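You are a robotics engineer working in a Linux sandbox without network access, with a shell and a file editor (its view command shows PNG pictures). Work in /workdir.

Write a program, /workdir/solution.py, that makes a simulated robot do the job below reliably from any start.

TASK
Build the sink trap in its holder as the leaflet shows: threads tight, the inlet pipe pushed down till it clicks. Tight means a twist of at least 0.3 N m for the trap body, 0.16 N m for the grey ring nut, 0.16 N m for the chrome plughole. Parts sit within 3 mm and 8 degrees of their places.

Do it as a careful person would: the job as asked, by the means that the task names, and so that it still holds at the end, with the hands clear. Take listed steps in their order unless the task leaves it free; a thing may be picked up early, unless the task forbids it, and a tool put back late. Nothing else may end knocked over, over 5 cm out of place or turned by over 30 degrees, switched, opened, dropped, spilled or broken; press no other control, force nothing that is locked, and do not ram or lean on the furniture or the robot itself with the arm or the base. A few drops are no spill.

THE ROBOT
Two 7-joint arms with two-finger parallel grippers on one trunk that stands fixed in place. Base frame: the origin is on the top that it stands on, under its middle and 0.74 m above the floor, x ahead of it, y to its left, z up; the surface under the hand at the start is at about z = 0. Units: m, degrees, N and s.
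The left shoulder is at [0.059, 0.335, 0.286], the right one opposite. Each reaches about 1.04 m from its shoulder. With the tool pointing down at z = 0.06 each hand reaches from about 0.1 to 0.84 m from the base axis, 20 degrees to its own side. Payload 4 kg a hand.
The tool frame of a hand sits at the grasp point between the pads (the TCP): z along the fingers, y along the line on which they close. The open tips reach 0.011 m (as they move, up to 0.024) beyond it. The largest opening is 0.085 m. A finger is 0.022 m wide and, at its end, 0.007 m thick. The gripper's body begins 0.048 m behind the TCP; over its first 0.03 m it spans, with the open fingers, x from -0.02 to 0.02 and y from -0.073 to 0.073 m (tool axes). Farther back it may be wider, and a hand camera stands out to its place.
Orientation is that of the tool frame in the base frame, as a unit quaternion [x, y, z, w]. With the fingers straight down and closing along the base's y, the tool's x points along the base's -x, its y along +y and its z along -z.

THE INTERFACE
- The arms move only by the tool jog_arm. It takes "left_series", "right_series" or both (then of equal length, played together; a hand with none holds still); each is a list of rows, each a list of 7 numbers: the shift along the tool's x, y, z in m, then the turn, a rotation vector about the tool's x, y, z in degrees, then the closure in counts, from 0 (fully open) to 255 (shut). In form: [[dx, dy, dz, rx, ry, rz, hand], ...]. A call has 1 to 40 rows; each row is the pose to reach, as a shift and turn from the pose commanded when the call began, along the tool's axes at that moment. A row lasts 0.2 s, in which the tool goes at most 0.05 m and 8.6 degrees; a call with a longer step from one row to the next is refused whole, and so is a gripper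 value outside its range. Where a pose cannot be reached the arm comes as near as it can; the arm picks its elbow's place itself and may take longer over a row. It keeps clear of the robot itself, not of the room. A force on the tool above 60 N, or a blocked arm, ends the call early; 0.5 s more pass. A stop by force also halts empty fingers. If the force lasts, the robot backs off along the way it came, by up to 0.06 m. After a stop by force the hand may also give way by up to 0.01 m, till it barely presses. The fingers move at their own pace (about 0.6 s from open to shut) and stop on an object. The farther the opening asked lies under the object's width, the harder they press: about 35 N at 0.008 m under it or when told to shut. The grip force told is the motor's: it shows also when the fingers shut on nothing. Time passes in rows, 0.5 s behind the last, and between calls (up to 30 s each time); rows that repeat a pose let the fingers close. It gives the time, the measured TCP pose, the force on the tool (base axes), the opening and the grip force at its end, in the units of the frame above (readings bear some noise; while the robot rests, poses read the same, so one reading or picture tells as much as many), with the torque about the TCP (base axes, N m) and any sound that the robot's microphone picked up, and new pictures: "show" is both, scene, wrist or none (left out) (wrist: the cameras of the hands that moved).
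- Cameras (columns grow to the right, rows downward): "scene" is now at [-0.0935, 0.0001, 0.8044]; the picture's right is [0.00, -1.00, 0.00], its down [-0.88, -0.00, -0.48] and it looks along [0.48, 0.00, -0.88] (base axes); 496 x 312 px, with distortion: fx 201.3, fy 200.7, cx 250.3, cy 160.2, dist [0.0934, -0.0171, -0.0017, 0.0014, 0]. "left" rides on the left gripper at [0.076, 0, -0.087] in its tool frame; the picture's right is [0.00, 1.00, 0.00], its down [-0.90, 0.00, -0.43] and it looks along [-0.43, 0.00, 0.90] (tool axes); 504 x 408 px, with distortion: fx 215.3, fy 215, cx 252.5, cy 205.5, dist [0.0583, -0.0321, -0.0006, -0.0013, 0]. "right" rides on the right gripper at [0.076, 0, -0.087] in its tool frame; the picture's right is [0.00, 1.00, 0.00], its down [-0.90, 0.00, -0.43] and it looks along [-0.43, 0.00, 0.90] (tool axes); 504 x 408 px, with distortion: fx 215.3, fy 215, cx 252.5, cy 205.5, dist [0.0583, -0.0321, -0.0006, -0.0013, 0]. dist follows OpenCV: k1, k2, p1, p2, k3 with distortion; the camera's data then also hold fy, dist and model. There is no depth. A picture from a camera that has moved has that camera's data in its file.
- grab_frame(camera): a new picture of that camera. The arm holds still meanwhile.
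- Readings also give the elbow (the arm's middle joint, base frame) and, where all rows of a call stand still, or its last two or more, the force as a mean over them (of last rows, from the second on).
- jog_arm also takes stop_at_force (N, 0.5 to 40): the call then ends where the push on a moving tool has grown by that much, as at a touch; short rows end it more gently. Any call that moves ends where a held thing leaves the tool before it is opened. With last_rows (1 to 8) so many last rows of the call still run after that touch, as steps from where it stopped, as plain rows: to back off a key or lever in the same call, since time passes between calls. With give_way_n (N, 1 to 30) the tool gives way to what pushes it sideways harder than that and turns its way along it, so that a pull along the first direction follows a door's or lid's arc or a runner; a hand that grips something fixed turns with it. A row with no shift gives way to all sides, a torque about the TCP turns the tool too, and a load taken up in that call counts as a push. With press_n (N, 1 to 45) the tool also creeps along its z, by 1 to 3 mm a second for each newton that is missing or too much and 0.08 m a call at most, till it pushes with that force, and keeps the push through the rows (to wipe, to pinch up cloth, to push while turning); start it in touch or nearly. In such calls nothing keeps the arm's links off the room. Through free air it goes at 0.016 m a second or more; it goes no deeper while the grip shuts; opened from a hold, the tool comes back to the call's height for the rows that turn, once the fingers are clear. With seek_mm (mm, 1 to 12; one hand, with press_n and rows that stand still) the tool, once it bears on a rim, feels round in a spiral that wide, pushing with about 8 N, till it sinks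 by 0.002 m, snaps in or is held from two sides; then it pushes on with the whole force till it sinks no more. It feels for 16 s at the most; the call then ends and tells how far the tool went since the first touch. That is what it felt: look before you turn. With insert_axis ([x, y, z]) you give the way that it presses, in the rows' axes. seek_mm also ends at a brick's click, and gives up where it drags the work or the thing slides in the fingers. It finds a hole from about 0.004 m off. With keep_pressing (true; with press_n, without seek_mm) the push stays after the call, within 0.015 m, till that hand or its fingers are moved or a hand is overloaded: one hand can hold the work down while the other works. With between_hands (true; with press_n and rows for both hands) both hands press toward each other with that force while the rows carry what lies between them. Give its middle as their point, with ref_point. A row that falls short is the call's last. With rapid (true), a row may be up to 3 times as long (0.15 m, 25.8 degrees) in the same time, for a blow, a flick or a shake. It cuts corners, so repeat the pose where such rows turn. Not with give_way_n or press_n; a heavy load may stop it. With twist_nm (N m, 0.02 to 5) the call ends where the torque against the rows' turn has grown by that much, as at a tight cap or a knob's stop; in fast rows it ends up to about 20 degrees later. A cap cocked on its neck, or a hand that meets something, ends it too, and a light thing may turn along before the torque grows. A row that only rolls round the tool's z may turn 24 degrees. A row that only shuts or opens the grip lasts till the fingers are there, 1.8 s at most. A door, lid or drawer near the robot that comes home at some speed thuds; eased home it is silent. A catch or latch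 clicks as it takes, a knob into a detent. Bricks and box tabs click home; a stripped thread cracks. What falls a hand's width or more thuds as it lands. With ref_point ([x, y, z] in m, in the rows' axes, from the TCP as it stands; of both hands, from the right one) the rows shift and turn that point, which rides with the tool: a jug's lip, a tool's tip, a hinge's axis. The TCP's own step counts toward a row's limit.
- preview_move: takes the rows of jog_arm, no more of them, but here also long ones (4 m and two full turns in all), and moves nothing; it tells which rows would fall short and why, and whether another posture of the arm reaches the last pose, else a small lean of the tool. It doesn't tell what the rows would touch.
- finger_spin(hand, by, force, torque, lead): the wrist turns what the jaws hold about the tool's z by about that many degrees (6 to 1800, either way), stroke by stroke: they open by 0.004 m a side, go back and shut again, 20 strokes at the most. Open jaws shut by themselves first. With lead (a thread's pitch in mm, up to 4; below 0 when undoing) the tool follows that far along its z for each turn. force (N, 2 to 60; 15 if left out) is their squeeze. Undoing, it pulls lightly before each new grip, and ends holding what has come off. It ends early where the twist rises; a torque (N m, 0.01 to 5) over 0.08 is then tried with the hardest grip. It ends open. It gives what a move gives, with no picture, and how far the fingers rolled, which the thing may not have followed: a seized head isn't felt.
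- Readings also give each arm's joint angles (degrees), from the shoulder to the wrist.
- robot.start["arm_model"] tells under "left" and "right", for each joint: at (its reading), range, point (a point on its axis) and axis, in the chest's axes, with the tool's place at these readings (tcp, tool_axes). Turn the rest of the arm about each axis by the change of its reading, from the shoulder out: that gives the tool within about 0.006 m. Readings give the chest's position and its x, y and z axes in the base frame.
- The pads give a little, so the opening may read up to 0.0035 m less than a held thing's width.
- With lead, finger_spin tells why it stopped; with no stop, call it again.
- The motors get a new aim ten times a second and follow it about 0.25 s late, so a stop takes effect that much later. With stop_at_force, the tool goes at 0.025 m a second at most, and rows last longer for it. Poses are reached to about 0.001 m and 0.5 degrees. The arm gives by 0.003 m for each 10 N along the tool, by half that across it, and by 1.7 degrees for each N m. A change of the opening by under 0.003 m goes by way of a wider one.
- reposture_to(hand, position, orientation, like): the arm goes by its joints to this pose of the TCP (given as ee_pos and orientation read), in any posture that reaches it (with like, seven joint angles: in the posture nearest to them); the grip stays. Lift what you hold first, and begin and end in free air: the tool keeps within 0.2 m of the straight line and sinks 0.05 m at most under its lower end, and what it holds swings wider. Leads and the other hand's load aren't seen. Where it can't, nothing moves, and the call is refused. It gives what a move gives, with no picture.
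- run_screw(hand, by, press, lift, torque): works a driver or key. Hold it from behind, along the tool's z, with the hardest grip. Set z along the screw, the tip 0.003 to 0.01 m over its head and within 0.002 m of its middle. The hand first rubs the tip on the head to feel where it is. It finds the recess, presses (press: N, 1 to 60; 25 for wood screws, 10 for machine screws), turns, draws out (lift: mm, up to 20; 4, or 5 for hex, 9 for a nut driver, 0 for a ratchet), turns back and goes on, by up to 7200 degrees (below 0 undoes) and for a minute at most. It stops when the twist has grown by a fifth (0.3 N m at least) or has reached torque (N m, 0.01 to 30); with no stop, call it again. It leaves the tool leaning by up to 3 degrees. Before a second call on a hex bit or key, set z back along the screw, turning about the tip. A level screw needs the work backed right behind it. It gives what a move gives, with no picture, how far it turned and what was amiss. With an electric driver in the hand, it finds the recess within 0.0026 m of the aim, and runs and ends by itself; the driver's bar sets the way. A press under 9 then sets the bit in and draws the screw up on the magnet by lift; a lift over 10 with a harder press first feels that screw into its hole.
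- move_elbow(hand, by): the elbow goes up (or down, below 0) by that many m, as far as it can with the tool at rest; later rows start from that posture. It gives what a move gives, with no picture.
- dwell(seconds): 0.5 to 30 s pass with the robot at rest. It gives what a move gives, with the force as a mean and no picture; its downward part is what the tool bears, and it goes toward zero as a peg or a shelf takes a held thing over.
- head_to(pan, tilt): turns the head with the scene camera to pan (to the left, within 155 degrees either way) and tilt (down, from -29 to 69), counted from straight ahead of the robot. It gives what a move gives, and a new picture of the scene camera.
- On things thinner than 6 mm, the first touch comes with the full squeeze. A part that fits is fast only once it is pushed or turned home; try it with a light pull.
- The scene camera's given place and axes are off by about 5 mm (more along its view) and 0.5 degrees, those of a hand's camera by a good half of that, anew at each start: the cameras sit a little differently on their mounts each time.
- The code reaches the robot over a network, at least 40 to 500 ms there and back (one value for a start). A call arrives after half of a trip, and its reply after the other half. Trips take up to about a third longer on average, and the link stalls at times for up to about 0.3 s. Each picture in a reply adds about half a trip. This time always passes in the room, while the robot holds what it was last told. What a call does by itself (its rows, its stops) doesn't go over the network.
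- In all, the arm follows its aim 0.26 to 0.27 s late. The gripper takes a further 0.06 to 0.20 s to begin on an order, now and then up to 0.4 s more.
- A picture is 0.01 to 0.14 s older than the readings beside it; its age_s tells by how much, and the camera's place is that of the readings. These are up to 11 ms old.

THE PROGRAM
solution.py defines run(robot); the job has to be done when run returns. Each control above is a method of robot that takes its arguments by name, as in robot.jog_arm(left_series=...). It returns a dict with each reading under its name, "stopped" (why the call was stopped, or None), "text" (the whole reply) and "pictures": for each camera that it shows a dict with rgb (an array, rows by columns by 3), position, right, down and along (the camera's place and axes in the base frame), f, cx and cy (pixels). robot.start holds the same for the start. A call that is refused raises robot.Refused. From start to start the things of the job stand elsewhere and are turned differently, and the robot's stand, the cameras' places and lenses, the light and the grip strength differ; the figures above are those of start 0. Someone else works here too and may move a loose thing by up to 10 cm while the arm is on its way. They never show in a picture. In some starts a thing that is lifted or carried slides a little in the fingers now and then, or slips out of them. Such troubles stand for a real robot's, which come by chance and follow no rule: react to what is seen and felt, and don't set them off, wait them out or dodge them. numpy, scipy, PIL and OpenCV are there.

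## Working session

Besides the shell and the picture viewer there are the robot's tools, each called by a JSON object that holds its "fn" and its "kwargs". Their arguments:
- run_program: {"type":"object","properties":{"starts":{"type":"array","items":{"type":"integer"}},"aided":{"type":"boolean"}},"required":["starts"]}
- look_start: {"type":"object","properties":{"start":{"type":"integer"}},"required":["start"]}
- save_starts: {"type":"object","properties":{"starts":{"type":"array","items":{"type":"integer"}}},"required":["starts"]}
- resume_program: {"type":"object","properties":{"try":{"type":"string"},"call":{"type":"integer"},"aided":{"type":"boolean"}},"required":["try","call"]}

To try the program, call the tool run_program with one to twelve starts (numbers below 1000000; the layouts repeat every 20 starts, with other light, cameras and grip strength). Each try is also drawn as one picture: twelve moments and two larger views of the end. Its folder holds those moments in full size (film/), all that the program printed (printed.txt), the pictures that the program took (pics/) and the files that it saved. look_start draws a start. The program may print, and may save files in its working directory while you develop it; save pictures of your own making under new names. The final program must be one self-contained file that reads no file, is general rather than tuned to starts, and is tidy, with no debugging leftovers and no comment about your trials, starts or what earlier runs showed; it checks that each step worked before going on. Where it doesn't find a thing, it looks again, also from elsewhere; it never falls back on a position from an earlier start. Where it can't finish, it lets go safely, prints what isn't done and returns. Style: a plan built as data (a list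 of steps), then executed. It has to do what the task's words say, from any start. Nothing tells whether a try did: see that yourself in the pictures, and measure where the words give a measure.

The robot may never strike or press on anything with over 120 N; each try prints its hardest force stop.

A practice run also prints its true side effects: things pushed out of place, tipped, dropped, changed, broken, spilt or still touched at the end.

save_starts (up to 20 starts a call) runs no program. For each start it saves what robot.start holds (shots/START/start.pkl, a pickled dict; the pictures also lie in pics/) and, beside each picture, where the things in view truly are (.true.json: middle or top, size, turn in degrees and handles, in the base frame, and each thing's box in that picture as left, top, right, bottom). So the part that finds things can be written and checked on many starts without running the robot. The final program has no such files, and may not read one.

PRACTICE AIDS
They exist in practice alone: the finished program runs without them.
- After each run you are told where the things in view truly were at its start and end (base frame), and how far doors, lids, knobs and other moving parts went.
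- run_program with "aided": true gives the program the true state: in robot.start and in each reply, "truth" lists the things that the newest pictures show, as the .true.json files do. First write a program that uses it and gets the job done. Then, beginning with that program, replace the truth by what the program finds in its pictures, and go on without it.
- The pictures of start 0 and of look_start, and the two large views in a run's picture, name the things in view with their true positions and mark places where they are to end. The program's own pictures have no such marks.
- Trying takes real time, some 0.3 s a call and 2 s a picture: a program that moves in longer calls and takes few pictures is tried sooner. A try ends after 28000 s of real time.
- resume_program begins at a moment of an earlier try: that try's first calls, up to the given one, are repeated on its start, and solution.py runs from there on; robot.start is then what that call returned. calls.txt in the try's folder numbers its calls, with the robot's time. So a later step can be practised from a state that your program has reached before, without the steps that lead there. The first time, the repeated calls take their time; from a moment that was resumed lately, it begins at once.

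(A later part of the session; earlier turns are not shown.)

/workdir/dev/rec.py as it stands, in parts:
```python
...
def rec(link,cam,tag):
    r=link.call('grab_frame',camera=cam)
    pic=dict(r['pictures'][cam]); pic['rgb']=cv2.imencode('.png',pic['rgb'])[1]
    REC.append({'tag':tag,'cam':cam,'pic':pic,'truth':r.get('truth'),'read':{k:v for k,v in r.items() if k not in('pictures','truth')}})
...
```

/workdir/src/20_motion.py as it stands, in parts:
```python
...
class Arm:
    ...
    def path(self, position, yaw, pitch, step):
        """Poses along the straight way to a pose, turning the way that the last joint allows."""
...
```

{"fn": "run_program", "kwargs": {"starts": [20,21,22,23,24,25,26,27,28,29], "aided": true}}

```text
start 20: the program ran to its end; ended at 95 s after 64 calls; force stops 0; side effects: none; picture: runs/023_start20/film.png
truly, at the start (base frame, m): trap bottom middle [0.401, 0.115, 0.026], turned -4.0 degrees; black sealing ring middle [0.26, 0.038, 0.012], turned -116.0 degrees; red seal middle [0.243, 0.147, 0.006], turned -42.0 degrees; blue stopper middle [0.349, -0.192, 0.014], turned 151.0 degrees; trap body middle [0.488, 0.224, 0.036], turned -7.0 degrees; grey ring nut middle [0.272, -0.132, 0.009], turned -175.0 degrees; inlet pipe middle [0.179, -0.251, 0.036], turned 103.0 degrees; chrome plughole middle [0.268, -0.226, 0.014], turned -169.0 degrees; trap leaflet middle [0.593, -0.127, 0.133], turned -93.0 degrees; cross handle middle [0.368, 0.54, 0.142], turned -90.0 degrees; brass tap head middle [0.368, 0.54, 0.111], turned -90.0 degrees; red scrap tray middle [0.298, 0.36, 0.009], turned -90.0 degrees; tap leaflet middle [0.631, 0.52, 0.133], turned -90.0 degrees; seal rest middle [0.26, 0.038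, 0.005], turned -116.0 degrees
truly, at the end (base frame, m): trap bottom middle [0.401, 0.115, 0.026], turned -4.0 degrees; black sealing ring middle [0.26, 0.038, 0.012], turned -116.0 degrees; red seal middle [0.243, 0.147, 0.006], turned -42.0 degrees; blue stopper middle [0.349, -0.192, 0.014], turned 151.0 degrees; trap body middle [0.488, 0.224, 0.036], turned -7.0 degrees; grey ring nut middle [0.272, -0.132, 0.009], turned -175.0 degrees; inlet pipe middle [0.179, -0.251, 0.036], turned 103.0 degrees; chrome plughole middle [0.268, -0.226, 0.014], turned -169.0 degrees; cross handle middle [0.368, 0.54, 0.142], turned -90.0 degrees; brass tap head middle [0.368, 0.54, 0.111], turned -90.0 degrees; dark peg middle [0.258, -0.618, 0.065], turned -90.0 degrees; pale dowel middle [0.208, -0.618, 0.049], turned -90.0 degrees; pale dowel middle [0.258, -0.568, 0.049], turned -90.0 degrees; pale dowel middle [0.208, -0.568, 0.049], turned -90.0 degrees; pale dowel middle [0.158, -0.618, 0.049], turned -90.0 degrees; pale dowel middle [0.158, -0.568, 0.049], turned -90.0 degrees
[ 0.364 -0.02   0.   ]
holder left None [ 0.3344 -0.057   0.1979] [ 0.33230914 -0.05867414  0.2       ] [  55.8   28.2    1.9   90.2   -1.    62.  -104.2]

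start 21: the program ran to its end; ended at 88 s after 64 calls; force stops 0; side effects: none; picture: runs/023_start21/film.png
truly, at the start (base frame, m): trap bottom middle [0.351, 0.223, 0.026], turned -49.0 degrees; black sealing ring middle [0.265, 0.072, 0.012], turned -108.0 degrees; red seal middle [0.474, 0.116, 0.006], turned -98.0 degrees; blue stopper middle [0.248, -0.192, 0.014], turned -118.0 degrees; trap body middle [0.159, 0.05, 0.036], turned 106.0 degrees; grey ring nut middle [0.196, -0.072, 0.009], turned 122.0 degrees; inlet pipe middle [0.322, -0.177, 0.036], turned 168.0 degrees; chrome plughole middle [0.473, -0.135, 0.014], turned -149.0 degrees; trap leaflet middle [0.631, -0.05, 0.133], turned -91.0 degrees; cross handle middle [0.368, 0.54, 0.142], turned -90.0 degrees; red scrap tray middle [0.298, 0.36, 0.009], turned -90.0 degrees; brass tap head middle [0.368, 0.54, 0.111], turned -90.0 degrees; tap leaflet middle [0.631, 0.52, 0.133], turned -90.0 degrees; seal rest middle [0.265, 0.072, 0.005], turned -108.0 degrees
truly, at the end (base frame, m): trap bottom middle [0.351, 0.223, 0.026], turned -49.0 degrees; black sealing ring middle [0.265, 0.072, 0.012], turned -108.0 degrees; red seal middle [0.474, 0.116, 0.006], turned -98.0 degrees; blue stopper middle [0.248, -0.192, 0.014], turned -118.0 degrees; trap body middle [0.159, 0.05, 0.036], turned 106.0 degrees; grey ring nut middle [0.196, -0.072, 0.009], turned 122.0 degrees; inlet pipe middle [0.322, -0.177, 0.036], turned 168.0 degrees; chrome plughole middle [0.473, -0.135, 0.014], turned -149.0 degrees; cross handle middle [0.368, 0.54, 0.142], turned -90.0 degrees; brass tap head middle [0.368, 0.54, 0.111], turned -90.0 degrees; dark peg middle [0.258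, -0.618, 0.065], turned -90.0 degrees; pale dowel middle [0.208, -0.618, 0.049], turned -90.0 degrees; pale dowel middle [0.258, -0.568, 0.049], turned -90.0 degrees; pale dowel middle [0.208, -0.568, 0.049], turned -90.0 degrees; pale dowel middle [0.158, -0.618, 0.049], turned -90.0 degrees; pale dowel middle [0.158, -0.568, 0.049], turned -90.0 degrees
[ 0.376 -0.028  0.   ]
survey left None [0.3189 0.3283 0.3225] [0.32 0.33 0.32] [-30.3  -6.6 -26.3 109.1  -3.1  76.8  95.1]
survey left None [0.1991 0.097  0.3179] [0.2  0.1  0.32] [  3.9  -5.6 -49.  107.7  -4.3  75.9  38.4]
holder left None [ 0.4219 -0.0011  0.2017] [ 0.41879982 -0.00215092  0.2       ] [ 13.8  39.  -49.7  85.4  30.8  70.   80.8]
survey right None [ 0.2039 -0.0996  0.3188] [ 0.2  -0.1   0.32] [  5.9  -5.4 -46.1 107.7  -4.2  76.   39.3]

start 22: the program ran to its end; ended at 115 s after 64 calls; force stops 0; side effects: none; picture: runs/023_start22/film.png
truly, at the start (base frame, m): trap bottom middle [0.24, -0.005, 0.026], turned -61.0 degrees; black sealing ring middle [0.307, 0.116, 0.012], turned -113.0 degrees; red seal middle [0.251, 0.25, 0.006], turned 127.0 degrees; blue stopper middle [0.169, -0.222, 0.014], turned -20.0 degrees; trap body middle [0.462, 0.202, 0.036], turned 130.0 degrees; grey ring nut middle [0.437, 0.079, 0.009], turned -72.0 degrees; inlet pipe middle [0.421, -0.195, 0.036], turned 72.0 degrees; chrome plughole middle [0.306, -0.138, 0.014], turned 151.0 degrees; cross handle middle [0.368, 0.54, 0.142], turned -90.0 degrees; trap leaflet middle [0.631, -0.044, 0.133], turned -90.0 degrees; brass tap head middle [0.368, 0.54, 0.111], turned -90.0 degrees; red scrap tray middle [0.298, 0.36, 0.009], turned -90.0 degrees; tap leaflet middle [0.631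, 0.52, 0.133], turned -90.0 degrees; seal rest middle [0.307, 0.116, 0.005], turned -113.0 degrees
truly, at the end (base frame, m): trap bottom middle [0.24, -0.005, 0.026], turned -61.0 degrees; black sealing ring middle [0.307, 0.116, 0.012], turned -113.0 degrees; red seal middle [0.251, 0.25, 0.006], turned 127.0 degrees; blue stopper middle [0.169, -0.222, 0.014], turned -20.0 degrees; trap body middle [0.462, 0.202, 0.036], turned 130.0 degrees; grey ring nut middle [0.437, 0.079, 0.009], turned -72.0 degrees; inlet pipe middle [0.421, -0.195, 0.036], turned 72.0 degrees; chrome plughole middle [0.306, -0.138, 0.014], turned 151.0 degrees; cross handle middle [0.368, 0.54, 0.142], turned -90.0 degrees; brass tap head middle [0.368, 0.54, 0.111], turned -90.0 degrees; dark peg middle [0.258, -0.618, 0.065], turned -90.0 degrees; pale dowel middle [0.208, -0.618, 0.049], turned -90.0 degrees; pale dowel middle [0.258, -0.568, 0.049], turned -90.0 degrees; pale dowel middle [0.208, -0.568, 0.049], turned -90.0 degrees; pale dowel middle [0.158, -0.618, 0.049], turned -90.0 degrees; pale dowel middle [0.158, -0.568, 0.049], turned -90.0 degrees
[ 0.376 -0.028  0.   ]

start 23: the program ran to its end; ended at 104 s after 65 calls; force stops 0; side effects: none; picture: runs/023_start23/film.png
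truly, at the start (base frame, m): trap bottom middle [0.255, -0.258, 0.026], turned -80.0 degrees; black sealing ring middle [0.32, 0.018, 0.012], turned -119.0 degrees; red seal middle [0.373, 0.117, 0.006], turned 158.0 degrees; blue stopper middle [0.258, -0.129, 0.014], turned 97.0 degrees; trap body middle [0.134, 0.027, 0.036], turned -127.0 degrees; grey ring nut middle [0.369, -0.367, 0.009], turned 171.0 degrees; inlet pipe middle [0.409, -0.253, 0.036], turned -49.0 degrees; chrome plughole middle [0.451, 0.001, 0.014], turned 89.0 degrees; trap leaflet middle [0.628, -0.214, 0.133], turned -90.0 degrees; seal rest middle [0.32, 0.018, 0.005], turned -119.0 degrees; tap leaflet middle [0.632, 0.42, 0.133], turned -90.0 degrees; red scrap tray middle [0.298, 0.26, 0.009], turned -90.0 degrees; cross handle middle [0.368, 0.44, 0.142], turned -90.0 degrees; brass tap head middle [0.368, 0.44, 0.111], turned -90.0 degrees; pale dowel middle [0.258, -0.668, 0.049], turned -90.0 degrees
truly, at the end (base frame, m): trap bottom middle [0.255, -0.258, 0.026], turned -80.0 degrees; black sealing ring middle [0.32, 0.018, 0.012], turned -119.0 degrees; red seal middle [0.373, 0.117, 0.006], turned 158.0 degrees; blue stopper middle [0.258, -0.129, 0.014], turned 97.0 degrees; trap body middle [0.134, 0.027, 0.036], turned -127.0 degrees; grey ring nut middle [0.369, -0.367, 0.009], turned 171.0 degrees; inlet pipe middle [0.409, -0.253, 0.036], turned -49.0 degrees; chrome plughole middle [0.451, 0.001, 0.014], turned 89.0 degrees; cross handle middle [0.368, 0.44, 0.142], turned -90.0 degrees; dark peg middle [0.258, -0.718, 0.065], turned -90.0 degrees; pale dowel middle [0.258, -0.668, 0.049], turned -90.0 degrees; pale dowel middle [0.208, -0.668, 0.049], turned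 -90.0 degrees; pale dowel middle [0.158, -0.668, 0.049], turned -90.0 degrees; pale dowel middle [0.208, -0.718, 0.049], turned -90.0 degrees; brass tap head middle [0.368, 0.44, 0.111], turned -90.0 degrees; pale dowel middle [0.158, -0.718, 0.049], turned -90.0 degrees
[ 0.38  -0.136  0.   ]
survey left None [0.4032 0.116  0.3235] [0.4  0.12 0.32] [  0.5  17.6 -42.5  87.5  12.1  79.3  46.4]
holder left None [ 0.4247 -0.1124  0.1998] [ 0.42557894 -0.11544373  0.2       ] [ 27.8  50.4 -52.   65.3  37.7  80.7  81.3]
holder left None [ 0.399  -0.1309  0.1214] [ 0.39823158 -0.12777749  0.12      ] [ 30.6  54.4 -48.9  73.2  40.8  69.8  75.2]
holder left None [ 0.3437 -0.1673  0.1967] [ 0.34420047 -0.17090549  0.2       ] [  58.6   40.7   -3.2   67.8    2.3   71.5 -106.2]
survey right None [ 0.4016 -0.123   0.3187] [ 0.4  -0.12  0.32] [  0.7  16.5 -40.   89.1  10.5  78.   48.4]

start 24: the program ran to its end; ended at 113 s after 64 calls; force stops 0; side effects: none; picture: runs/023_start24/film.png
truly, at the start (base frame, m): trap bottom middle [0.267, -0.034, 0.026], turned 48.0 degrees; black sealing ring middle [0.277, 0.11, 0.012], turned -108.0 degrees; red seal middle [0.221, 0.262, 0.006], turned 129.0 degrees; blue stopper middle [0.3, -0.292, 0.014], turned -20.0 degrees; trap body middle [0.394, 0.122, 0.036], turned 164.0 degrees; grey ring nut middle [0.429, -0.16, 0.009], turned 34.0 degrees; inlet pipe middle [0.418, -0.256, 0.036], turned -48.0 degrees; chrome plughole middle [0.174, 0.048, 0.014], turned 79.0 degrees; trap leaflet middle [0.627, -0.051, 0.133], turned -90.0 degrees; cross handle middle [0.368, 0.54, 0.142], turned -90.0 degrees; red scrap tray middle [0.298, 0.36, 0.009], turned -90.0 degrees; seal rest middle [0.277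, 0.11, 0.005], turned -108.0 degrees; tap leaflet middle [0.631, 0.52, 0.133], turned -90.0 degrees; brass tap head middle [0.368, 0.54, 0.111], turned -90.0 degrees
truly, at the end (base frame, m): trap bottom middle [0.267, -0.034, 0.026], turned 48.0 degrees; black sealing ring middle [0.277, 0.11, 0.012], turned -108.0 degrees; red seal middle [0.221, 0.262, 0.006], turned 129.0 degrees; blue stopper middle [0.3, -0.292, 0.014], turned -20.0 degrees; trap body middle [0.394, 0.122, 0.036], turned 164.0 degrees; grey ring nut middle [0.429, -0.16, 0.009], turned 34.0 degrees; inlet pipe middle [0.418, -0.256, 0.036], turned -48.0 degrees; chrome plughole middle [0.174, 0.048, 0.014], turned 79.0 degrees; cross handle middle [0.368, 0.54, 0.142], turned -90.0 degrees; brass tap head middle [0.368, 0.54, 0.111], turned -90.0 degrees; dark peg middle [0.258, -0.618, 0.065], turned -90.0 degrees; pale dowel middle [0.208, -0.618, 0.049], turned -90.0 degrees; pale dowel middle [0.258, -0.568, 0.049], turned -90.0 degrees; pale dowel middle [0.208, -0.568, 0.049], turned -90.0 degrees; pale dowel middle [0.158, -0.618, 0.049], turned -90.0 degrees; pale dowel middle [0.158, -0.568, 0.049], turned -90.0 degrees
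[ 0.368 -0.032  0.   ]

start 25: the program ran to its end; ended at 97 s after 65 calls; force stops 0; side effects: none; picture: runs/023_start25/film.png
truly, at the start (base frame, m): trap bottom middle [0.231, -0.194, 0.026], turned 131.0 degrees; black sealing ring middle [0.333, 0.064, 0.012], turned -57.0 degrees; red seal middle [0.18, -0.027, 0.006], turned -55.0 degrees; blue stopper middle [0.388, -0.328, 0.014], turned 23.0 degrees; trap body middle [0.455, 0.193, 0.036], turned -77.0 degrees; grey ring nut middle [0.472, -0.053, 0.009], turned 127.0 degrees; inlet pipe middle [0.383, -0.212, 0.036], turned -19.0 degrees; chrome plughole middle [0.349, -0.456, 0.014], turned -111.0 degrees; seal rest middle [0.333, 0.064, 0.005], turned -57.0 degrees; trap leaflet middle [0.632, -0.14, 0.133], turned -91.0 degrees; red scrap tray middle [0.298, 0.26, 0.009], turned -90.0 degrees; pale dowel middle [0.258, -0.668, 0.049], turned -90.0 degrees; cross handle middle [0.368, 0.44, 0.142], turned -90.0 degrees; brass tap head middle [0.368, 0.44, 0.111], turned -90.0 degrees; pale dowel middle [0.208, -0.668, 0.049], turned -90.0 degrees; dark peg middle [0.258, -0.718, 0.065], turned -90.0 degrees
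truly, at the end (base frame, m): trap bottom middle [0.231, -0.194, 0.026], turned 131.0 degrees; black sealing ring middle [0.333, 0.064, 0.012], turned -57.0 degrees; red seal middle [0.18, -0.027, 0.006], turned -55.0 degrees; blue stopper middle [0.388, -0.328, 0.014], turned 23.0 degrees; trap body middle [0.455, 0.193, 0.036], turned -77.0 degrees; grey ring nut middle [0.472, -0.053, 0.009], turned 127.0 degrees; inlet pipe middle [0.383, -0.212, 0.036], turned -19.0 degrees; chrome plughole middle [0.349, -0.456, 0.014], turned -111.0 degrees; cross handle middle [0.368, 0.44, 0.142], turned -90.0 degrees; dark peg middle [0.258, -0.718, 0.065], turned -90.0 degrees; pale dowel middle [0.258, -0.668, 0.049], turned -90.0 degrees; pale dowel middle [0.208, -0.668, 0.049], turned -90.0 degrees; pale dowel middle [0.158, -0.668, 0.049], turned -90.0 degrees; pale dowel middle [0.208, -0.718, 0.049], turned -90.0 degrees; brass tap head middle [0.368, 0.44, 0.111], turned -90.0 degrees; pale dowel middle [0.158, -0.718, 0.049], turned -90.0 degrees
[ 0.372 -0.128  0.   ]

start 26: the program ran to its end; ended at 95 s after 64 calls; force stops 0; side effects: none; picture: runs/023_start26/film.png
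truly, at the start (base frame, m): trap bottom middle [0.423, 0.294, 0.026], turned -13.0 degrees; black sealing ring middle [0.326, 0.132, 0.012], turned -105.0 degrees; red seal middle [0.123, 0.133, 0.006], turned 11.0 degrees; blue stopper middle [0.394, -0.152, 0.014], turned 68.0 degrees; trap body middle [0.436, 0.137, 0.036], turned -90.0 degrees; grey ring nut middle [0.128, -0.187, 0.009], turned 59.0 degrees; inlet pipe middle [0.355, -0.296, 0.036], turned 177.0 degrees; chrome plughole middle [0.174, -0.012, 0.014], turned 108.0 degrees; trap leaflet middle [0.62, -0.145, 0.133], turned -89.0 degrees; seal rest middle [0.326, 0.132, 0.005], turned -105.0 degrees; red scrap tray middle [0.298, 0.36, 0.009], turned -90.0 degrees; cross handle middle [0.368, 0.54, 0.142], turned -90.0 degrees; brass tap head middle [0.368, 0.54, 0.111], turned -90.0 degrees; tap leaflet middle [0.632, 0.52, 0.133], turned -90.0 degrees
truly, at the end (base frame, m): trap bottom middle [0.423, 0.294, 0.026], turned -13.0 degrees; black sealing ring middle [0.326, 0.132, 0.012], turned -105.0 degrees; red seal middle [0.123, 0.133, 0.006], turned 11.0 degrees; blue stopper middle [0.394, -0.152, 0.014], turned 68.0 degrees; trap body middle [0.436, 0.137, 0.036], turned -90.0 degrees; grey ring nut middle [0.128, -0.187, 0.009], turned 59.0 degrees; inlet pipe middle [0.355, -0.296, 0.036], turned 177.0 degrees; chrome plughole middle [0.174, -0.012, 0.014], turned 108.0 degrees; cross handle middle [0.368, 0.54, 0.142], turned -90.0 degrees; brass tap head middle [0.368, 0.54, 0.111], turned -90.0 degrees; dark peg middle [0.258, -0.618, 0.065], turned -90.0 degrees; pale dowel middle [0.208, -0.618, 0.049], turned -90.0 degrees; pale dowel middle [0.258, -0.568, 0.049], turned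 -90.0 degrees; pale dowel middle [0.208, -0.568, 0.049], turned -90.0 degrees; pale dowel middle [0.158, -0.618, 0.049], turned -90.0 degrees; pale dowel middle [0.158, -0.568, 0.049], turned -90.0 degrees
[ 0.36  -0.016  0.   ]
survey left None [0.1973 0.1016 0.3184] [0.2  0.1  0.32] [  4.6  -6.7 -47.  108.4  -5.2  76.1  39.9]
holder right None [ 0.3995 -0.0415  0.199 ] [ 0.40177261 -0.04347815  0.2       ] [ -1.3  48.8 -78.2  94.3  48.8  78.5  62.7]

start 27: the program ran to its end; ended at 111 s after 64 calls; force stops 0; side effects: none; picture: runs/023_start27/film.png
truly, at the start (base frame, m): trap bottom middle [0.161, 0.1, 0.026], turned -21.0 degrees; black sealing ring middle [0.282, 0.138, 0.012], turned -69.0 degrees; red seal middle [0.226, -0.085, 0.006], turned -107.0 degrees; blue stopper middle [0.443, -0.219, 0.014], turned -153.0 degrees; trap body middle [0.403, 0.135, 0.036], turned -105.0 degrees; grey ring nut middle [0.398, -0.122, 0.009], turned 71.0 degrees; inlet pipe middle [0.489, -0.082, 0.036], turned -91.0 degrees; chrome plughole middle [0.277, -0.261, 0.014], turned -68.0 degrees; seal rest middle [0.282, 0.138, 0.005], turned -69.0 degrees; red scrap tray middle [0.298, 0.36, 0.009], turned -90.0 degrees; trap leaflet middle [0.632, -0.03, 0.133], turned -90.0 degrees; cross handle middle [0.368, 0.54, 0.142], turned -90.0 degrees; brass tap head middle [0.368, 0.54, 0.111], turned -90.0 degrees; tap leaflet middle [0.631, 0.52, 0.133], turned -90.0 degrees
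truly, at the end (base frame, m): trap bottom middle [0.161, 0.1, 0.026], turned -21.0 degrees; black sealing ring middle [0.282, 0.138, 0.012], turned -69.0 degrees; red seal middle [0.226, -0.085, 0.006], turned -107.0 degrees; blue stopper middle [0.443, -0.219, 0.014], turned -153.0 degrees; trap body middle [0.403, 0.135, 0.036], turned -105.0 degrees; grey ring nut middle [0.398, -0.122, 0.009], turned 71.0 degrees; inlet pipe middle [0.489, -0.082, 0.036], turned -91.0 degrees; chrome plughole middle [0.277, -0.261, 0.014], turned -68.0 degrees; cross handle middle [0.368, 0.54, 0.142], turned -90.0 degrees; brass tap head middle [0.368, 0.54, 0.111], turned -90.0 degrees; dark peg middle [0.258, -0.618, 0.065], turned -90.0 degrees; pale dowel middle [0.208, -0.618, 0.049], turned -90.0 degrees; pale dowel middle [0.258, -0.568, 0.049], turned -90.0 degrees; pale dowel middle [0.208, -0.568, 0.049], turned -90.0 degrees; pale dowel middle [0.158, -0.618, 0.049], turned -90.0 degrees; pale dowel middle [0.158, -0.568, 0.049], turned -90.0 degrees
[ 0.372 -0.028  0.   ]

start 28: the program ran to its end; ended at 88 s after 64 calls; force stops 0; side effects: none; picture: runs/023_start28/film.png
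truly, at the start (base frame, m): trap bottom middle [0.278, -0.146, 0.026], turned -98.0 degrees; black sealing ring middle [0.215, 0.176, 0.012], turned -100.0 degrees; red seal middle [0.213, 0.291, 0.006], turned 153.0 degrees; blue stopper middle [0.158, -0.293, 0.014], turned 62.0 degrees; trap body middle [0.324, 0.171, 0.036], turned 50.0 degrees; grey ring nut middle [0.083, 0.111, 0.009], turned -7.0 degrees; inlet pipe middle [0.384, -0.11, 0.036], turned -9.0 degrees; chrome plughole middle [0.0, -0.102, 0.014], turned 12.0 degrees; trap leaflet middle [0.532, 0.02, 0.133], turned -90.0 degrees; seal rest middle [0.215, 0.176, 0.005], turned -100.0 degrees; red scrap tray middle [0.198, 0.41, 0.009], turned -90.0 degrees; cross handle middle [0.268, 0.59, 0.142], turned -90.0 degrees; tap leaflet middle [0.531, 0.57, 0.133], turned -90.0 degrees
truly, at the end (base frame, m): trap bottom middle [0.278, -0.146, 0.026], turned -98.0 degrees; black sealing ring middle [0.215, 0.176, 0.012], turned -100.0 degrees; red seal middle [0.213, 0.291, 0.006], turned 153.0 degrees; blue stopper middle [0.158, -0.293, 0.014], turned 62.0 degrees; trap body middle [0.324, 0.171, 0.036], turned 50.0 degrees; grey ring nut middle [0.083, 0.111, 0.009], turned -7.0 degrees; inlet pipe middle [0.384, -0.11, 0.036], turned -9.0 degrees; chrome plughole middle [0.0, -0.102, 0.014], turned 12.0 degrees; cross handle middle [0.268, 0.59, 0.142], turned -90.0 degrees; brass tap head middle [0.268, 0.59, 0.111], turned -90.0 degrees; dark peg middle [0.158, -0.568, 0.065], turned -90.0 degrees; pale dowel middle [0.158, -0.518, 0.049], turned -90.0 degrees; pale dowel middle [0.108, -0.568, 0.049], turned -90.0 degrees; rack foot middle [0.21, -0.635, 0.02], turned -90.0 degrees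; pale dowel middle [0.108, -0.518, 0.049], turned -90.0 degrees; pale dowel middle [0.058, -0.568, 0.049], turned -90.0 degrees
[0.26 0.02 0.  ]
survey left None [0.3993 0.119  0.3161] [0.4  0.12 0.32] [  0.7  17.4 -41.8  88.9  11.8  78.4  46.4]
survey left None [0.2036 0.1014 0.3243] [0.2  0.1  0.32] [  3.4  -6.4 -47.3 107.1  -4.9  77.1  40.5]
holder left None [0.3043 0.0387 0.1963] [0.30618002 0.03916783 0.2       ] [ 11.3  26.3 -53.8 107.1  25.   59.1  81.8]
survey right None [ 0.1998 -0.1004  0.3245] [ 0.2  -0.1   0.32] [  3.5  -6.6 -48.  107.1  -5.   77.2  39.8]
holder right None [0.2217 0.0482 0.1956] [0.221429   0.05181631 0.2       ] [  44.2   24.4  -31.   101.7   14.2   58.2 -119.9]

start 29: the program ran to its end; ended at 86 s after 64 calls; force stops 0; side effects: none; picture: runs/023_start29/film.png
truly, at the start (base frame, m): trap bottom middle [0.228, 0.002, 0.026], turned 122.0 degrees; black sealing ring middle [0.335, 0.105, 0.012], turned -123.0 degrees; red seal middle [0.46, 0.232, 0.006], turned 135.0 degrees; blue stopper middle [0.118, -0.135, 0.014], turned -98.0 degrees; trap body middle [0.455, 0.084, 0.036], turned 150.0 degrees; grey ring nut middle [0.272, -0.188, 0.009], turned 79.0 degrees; inlet pipe middle [0.149, -0.265, 0.036], turned 50.0 degrees; chrome plughole middle [0.381, -0.219, 0.014], turned 53.0 degrees; trap leaflet middle [0.627, -0.036, 0.133], turned -91.0 degrees; seal rest middle [0.335, 0.105, 0.005], turned -123.0 degrees; red scrap tray middle [0.298, 0.36, 0.009], turned -90.0 degrees; cross handle middle [0.368, 0.54, 0.142], turned -90.0 degrees; brass tap head middle [0.368, 0.54, 0.111], turned -90.0 degrees
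truly, at the end (base frame, m): trap bottom middle [0.228, 0.002, 0.026], turned 122.0 degrees; black sealing ring middle [0.335, 0.105, 0.012], turned -123.0 degrees; red seal middle [0.46, 0.232, 0.006], turned 135.0 degrees; blue stopper middle [0.118, -0.135, 0.014], turned -98.0 degrees; trap body middle [0.455, 0.084, 0.036], turned 150.0 degrees; grey ring nut middle [0.272, -0.188, 0.009], turned 79.0 degrees; inlet pipe middle [0.149, -0.265, 0.036], turned 50.0 degrees; chrome plughole middle [0.381, -0.219, 0.014], turned 53.0 degrees; cross handle middle [0.368, 0.54, 0.142], turned -90.0 degrees; brass tap head middle [0.368, 0.54, 0.111], turned -90.0 degrees; dark peg middle [0.258, -0.618, 0.065], turned -90.0 degrees; pale dowel middle [0.208, -0.618, 0.049], turned -90.0 degrees; pale dowel middle [0.258, -0.568, 0.049], turned -90.0 degrees; pale dowel middle [0.208, -0.568, 0.049], turned -90.0 degrees; pale dowel middle [0.158, -0.618, 0.049], turned -90.0 degrees; pale dowel middle [0.158, -0.568, 0.049], turned -90.0 degrees
[ 0.364 -0.028  0.   ]
```

```bash
cd /workdir && cat > dev/data.py <<'E'
import pickle,glob,cv2,numpy as np
def load(run,start='*'):
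    d=glob.glob(f'/workdir/runs/{run:03d}_start{start}')[0]
    R=pickle.load(open(d+'/rec.pkl','rb'))
    for r in R:
        r['pic']['rgb']=cv2.imdecode(r['pic']['rgb'],1)
        r['T']={t['name']:t for t in r['truth'] or []}
    return R
def alltruth(R):
    T={}
    for r in R: T.update(r['T'])
    return T
def grid(ims,n):
    ims=list(ims); h=max(i.shape[0] for i in ims); w=max(i.shape[1] for i in ims)
    ims=[np.pad(i,((0,h-i.shape[0]),(0,w-i.shape[1]),(0,0))) for i in ims]
    while len(ims)%n: ims.append(np.zeros_like(ims[0]))
    return np.vstack([np.hstack(ims[i:i+n]) for i in range(0,len(ims),n)])
E
python - <<'E'
import sys; sys.path.insert(0,'/workdir/dev')
from data import *
ims=[]
for s in (20,23,25,27):
    R=load(23,s)
    for i in (0,2,12,5):
        rgb=R[i]['pic']['rgb'][:260]
        l=np.log(cv2.GaussianBlur(rgb.astype(np.float32),(0,0),0.7)+6)
        a=l[...,1]-(l[...,0]+l[...,2])/2
        ims.append(np.vstack([rgb[:,:,::-1],np.repeat(np.clip(a*900+90,0,255).astype(np.uint8)[...,None],3,2)]))
cv2.imwrite('/tmp/a.png',cv2.resize(grid(ims,4),None,fx=0.9,fy=0.9,interpolation=cv2.INTER_AREA))
E
```

```text
(no output)
```

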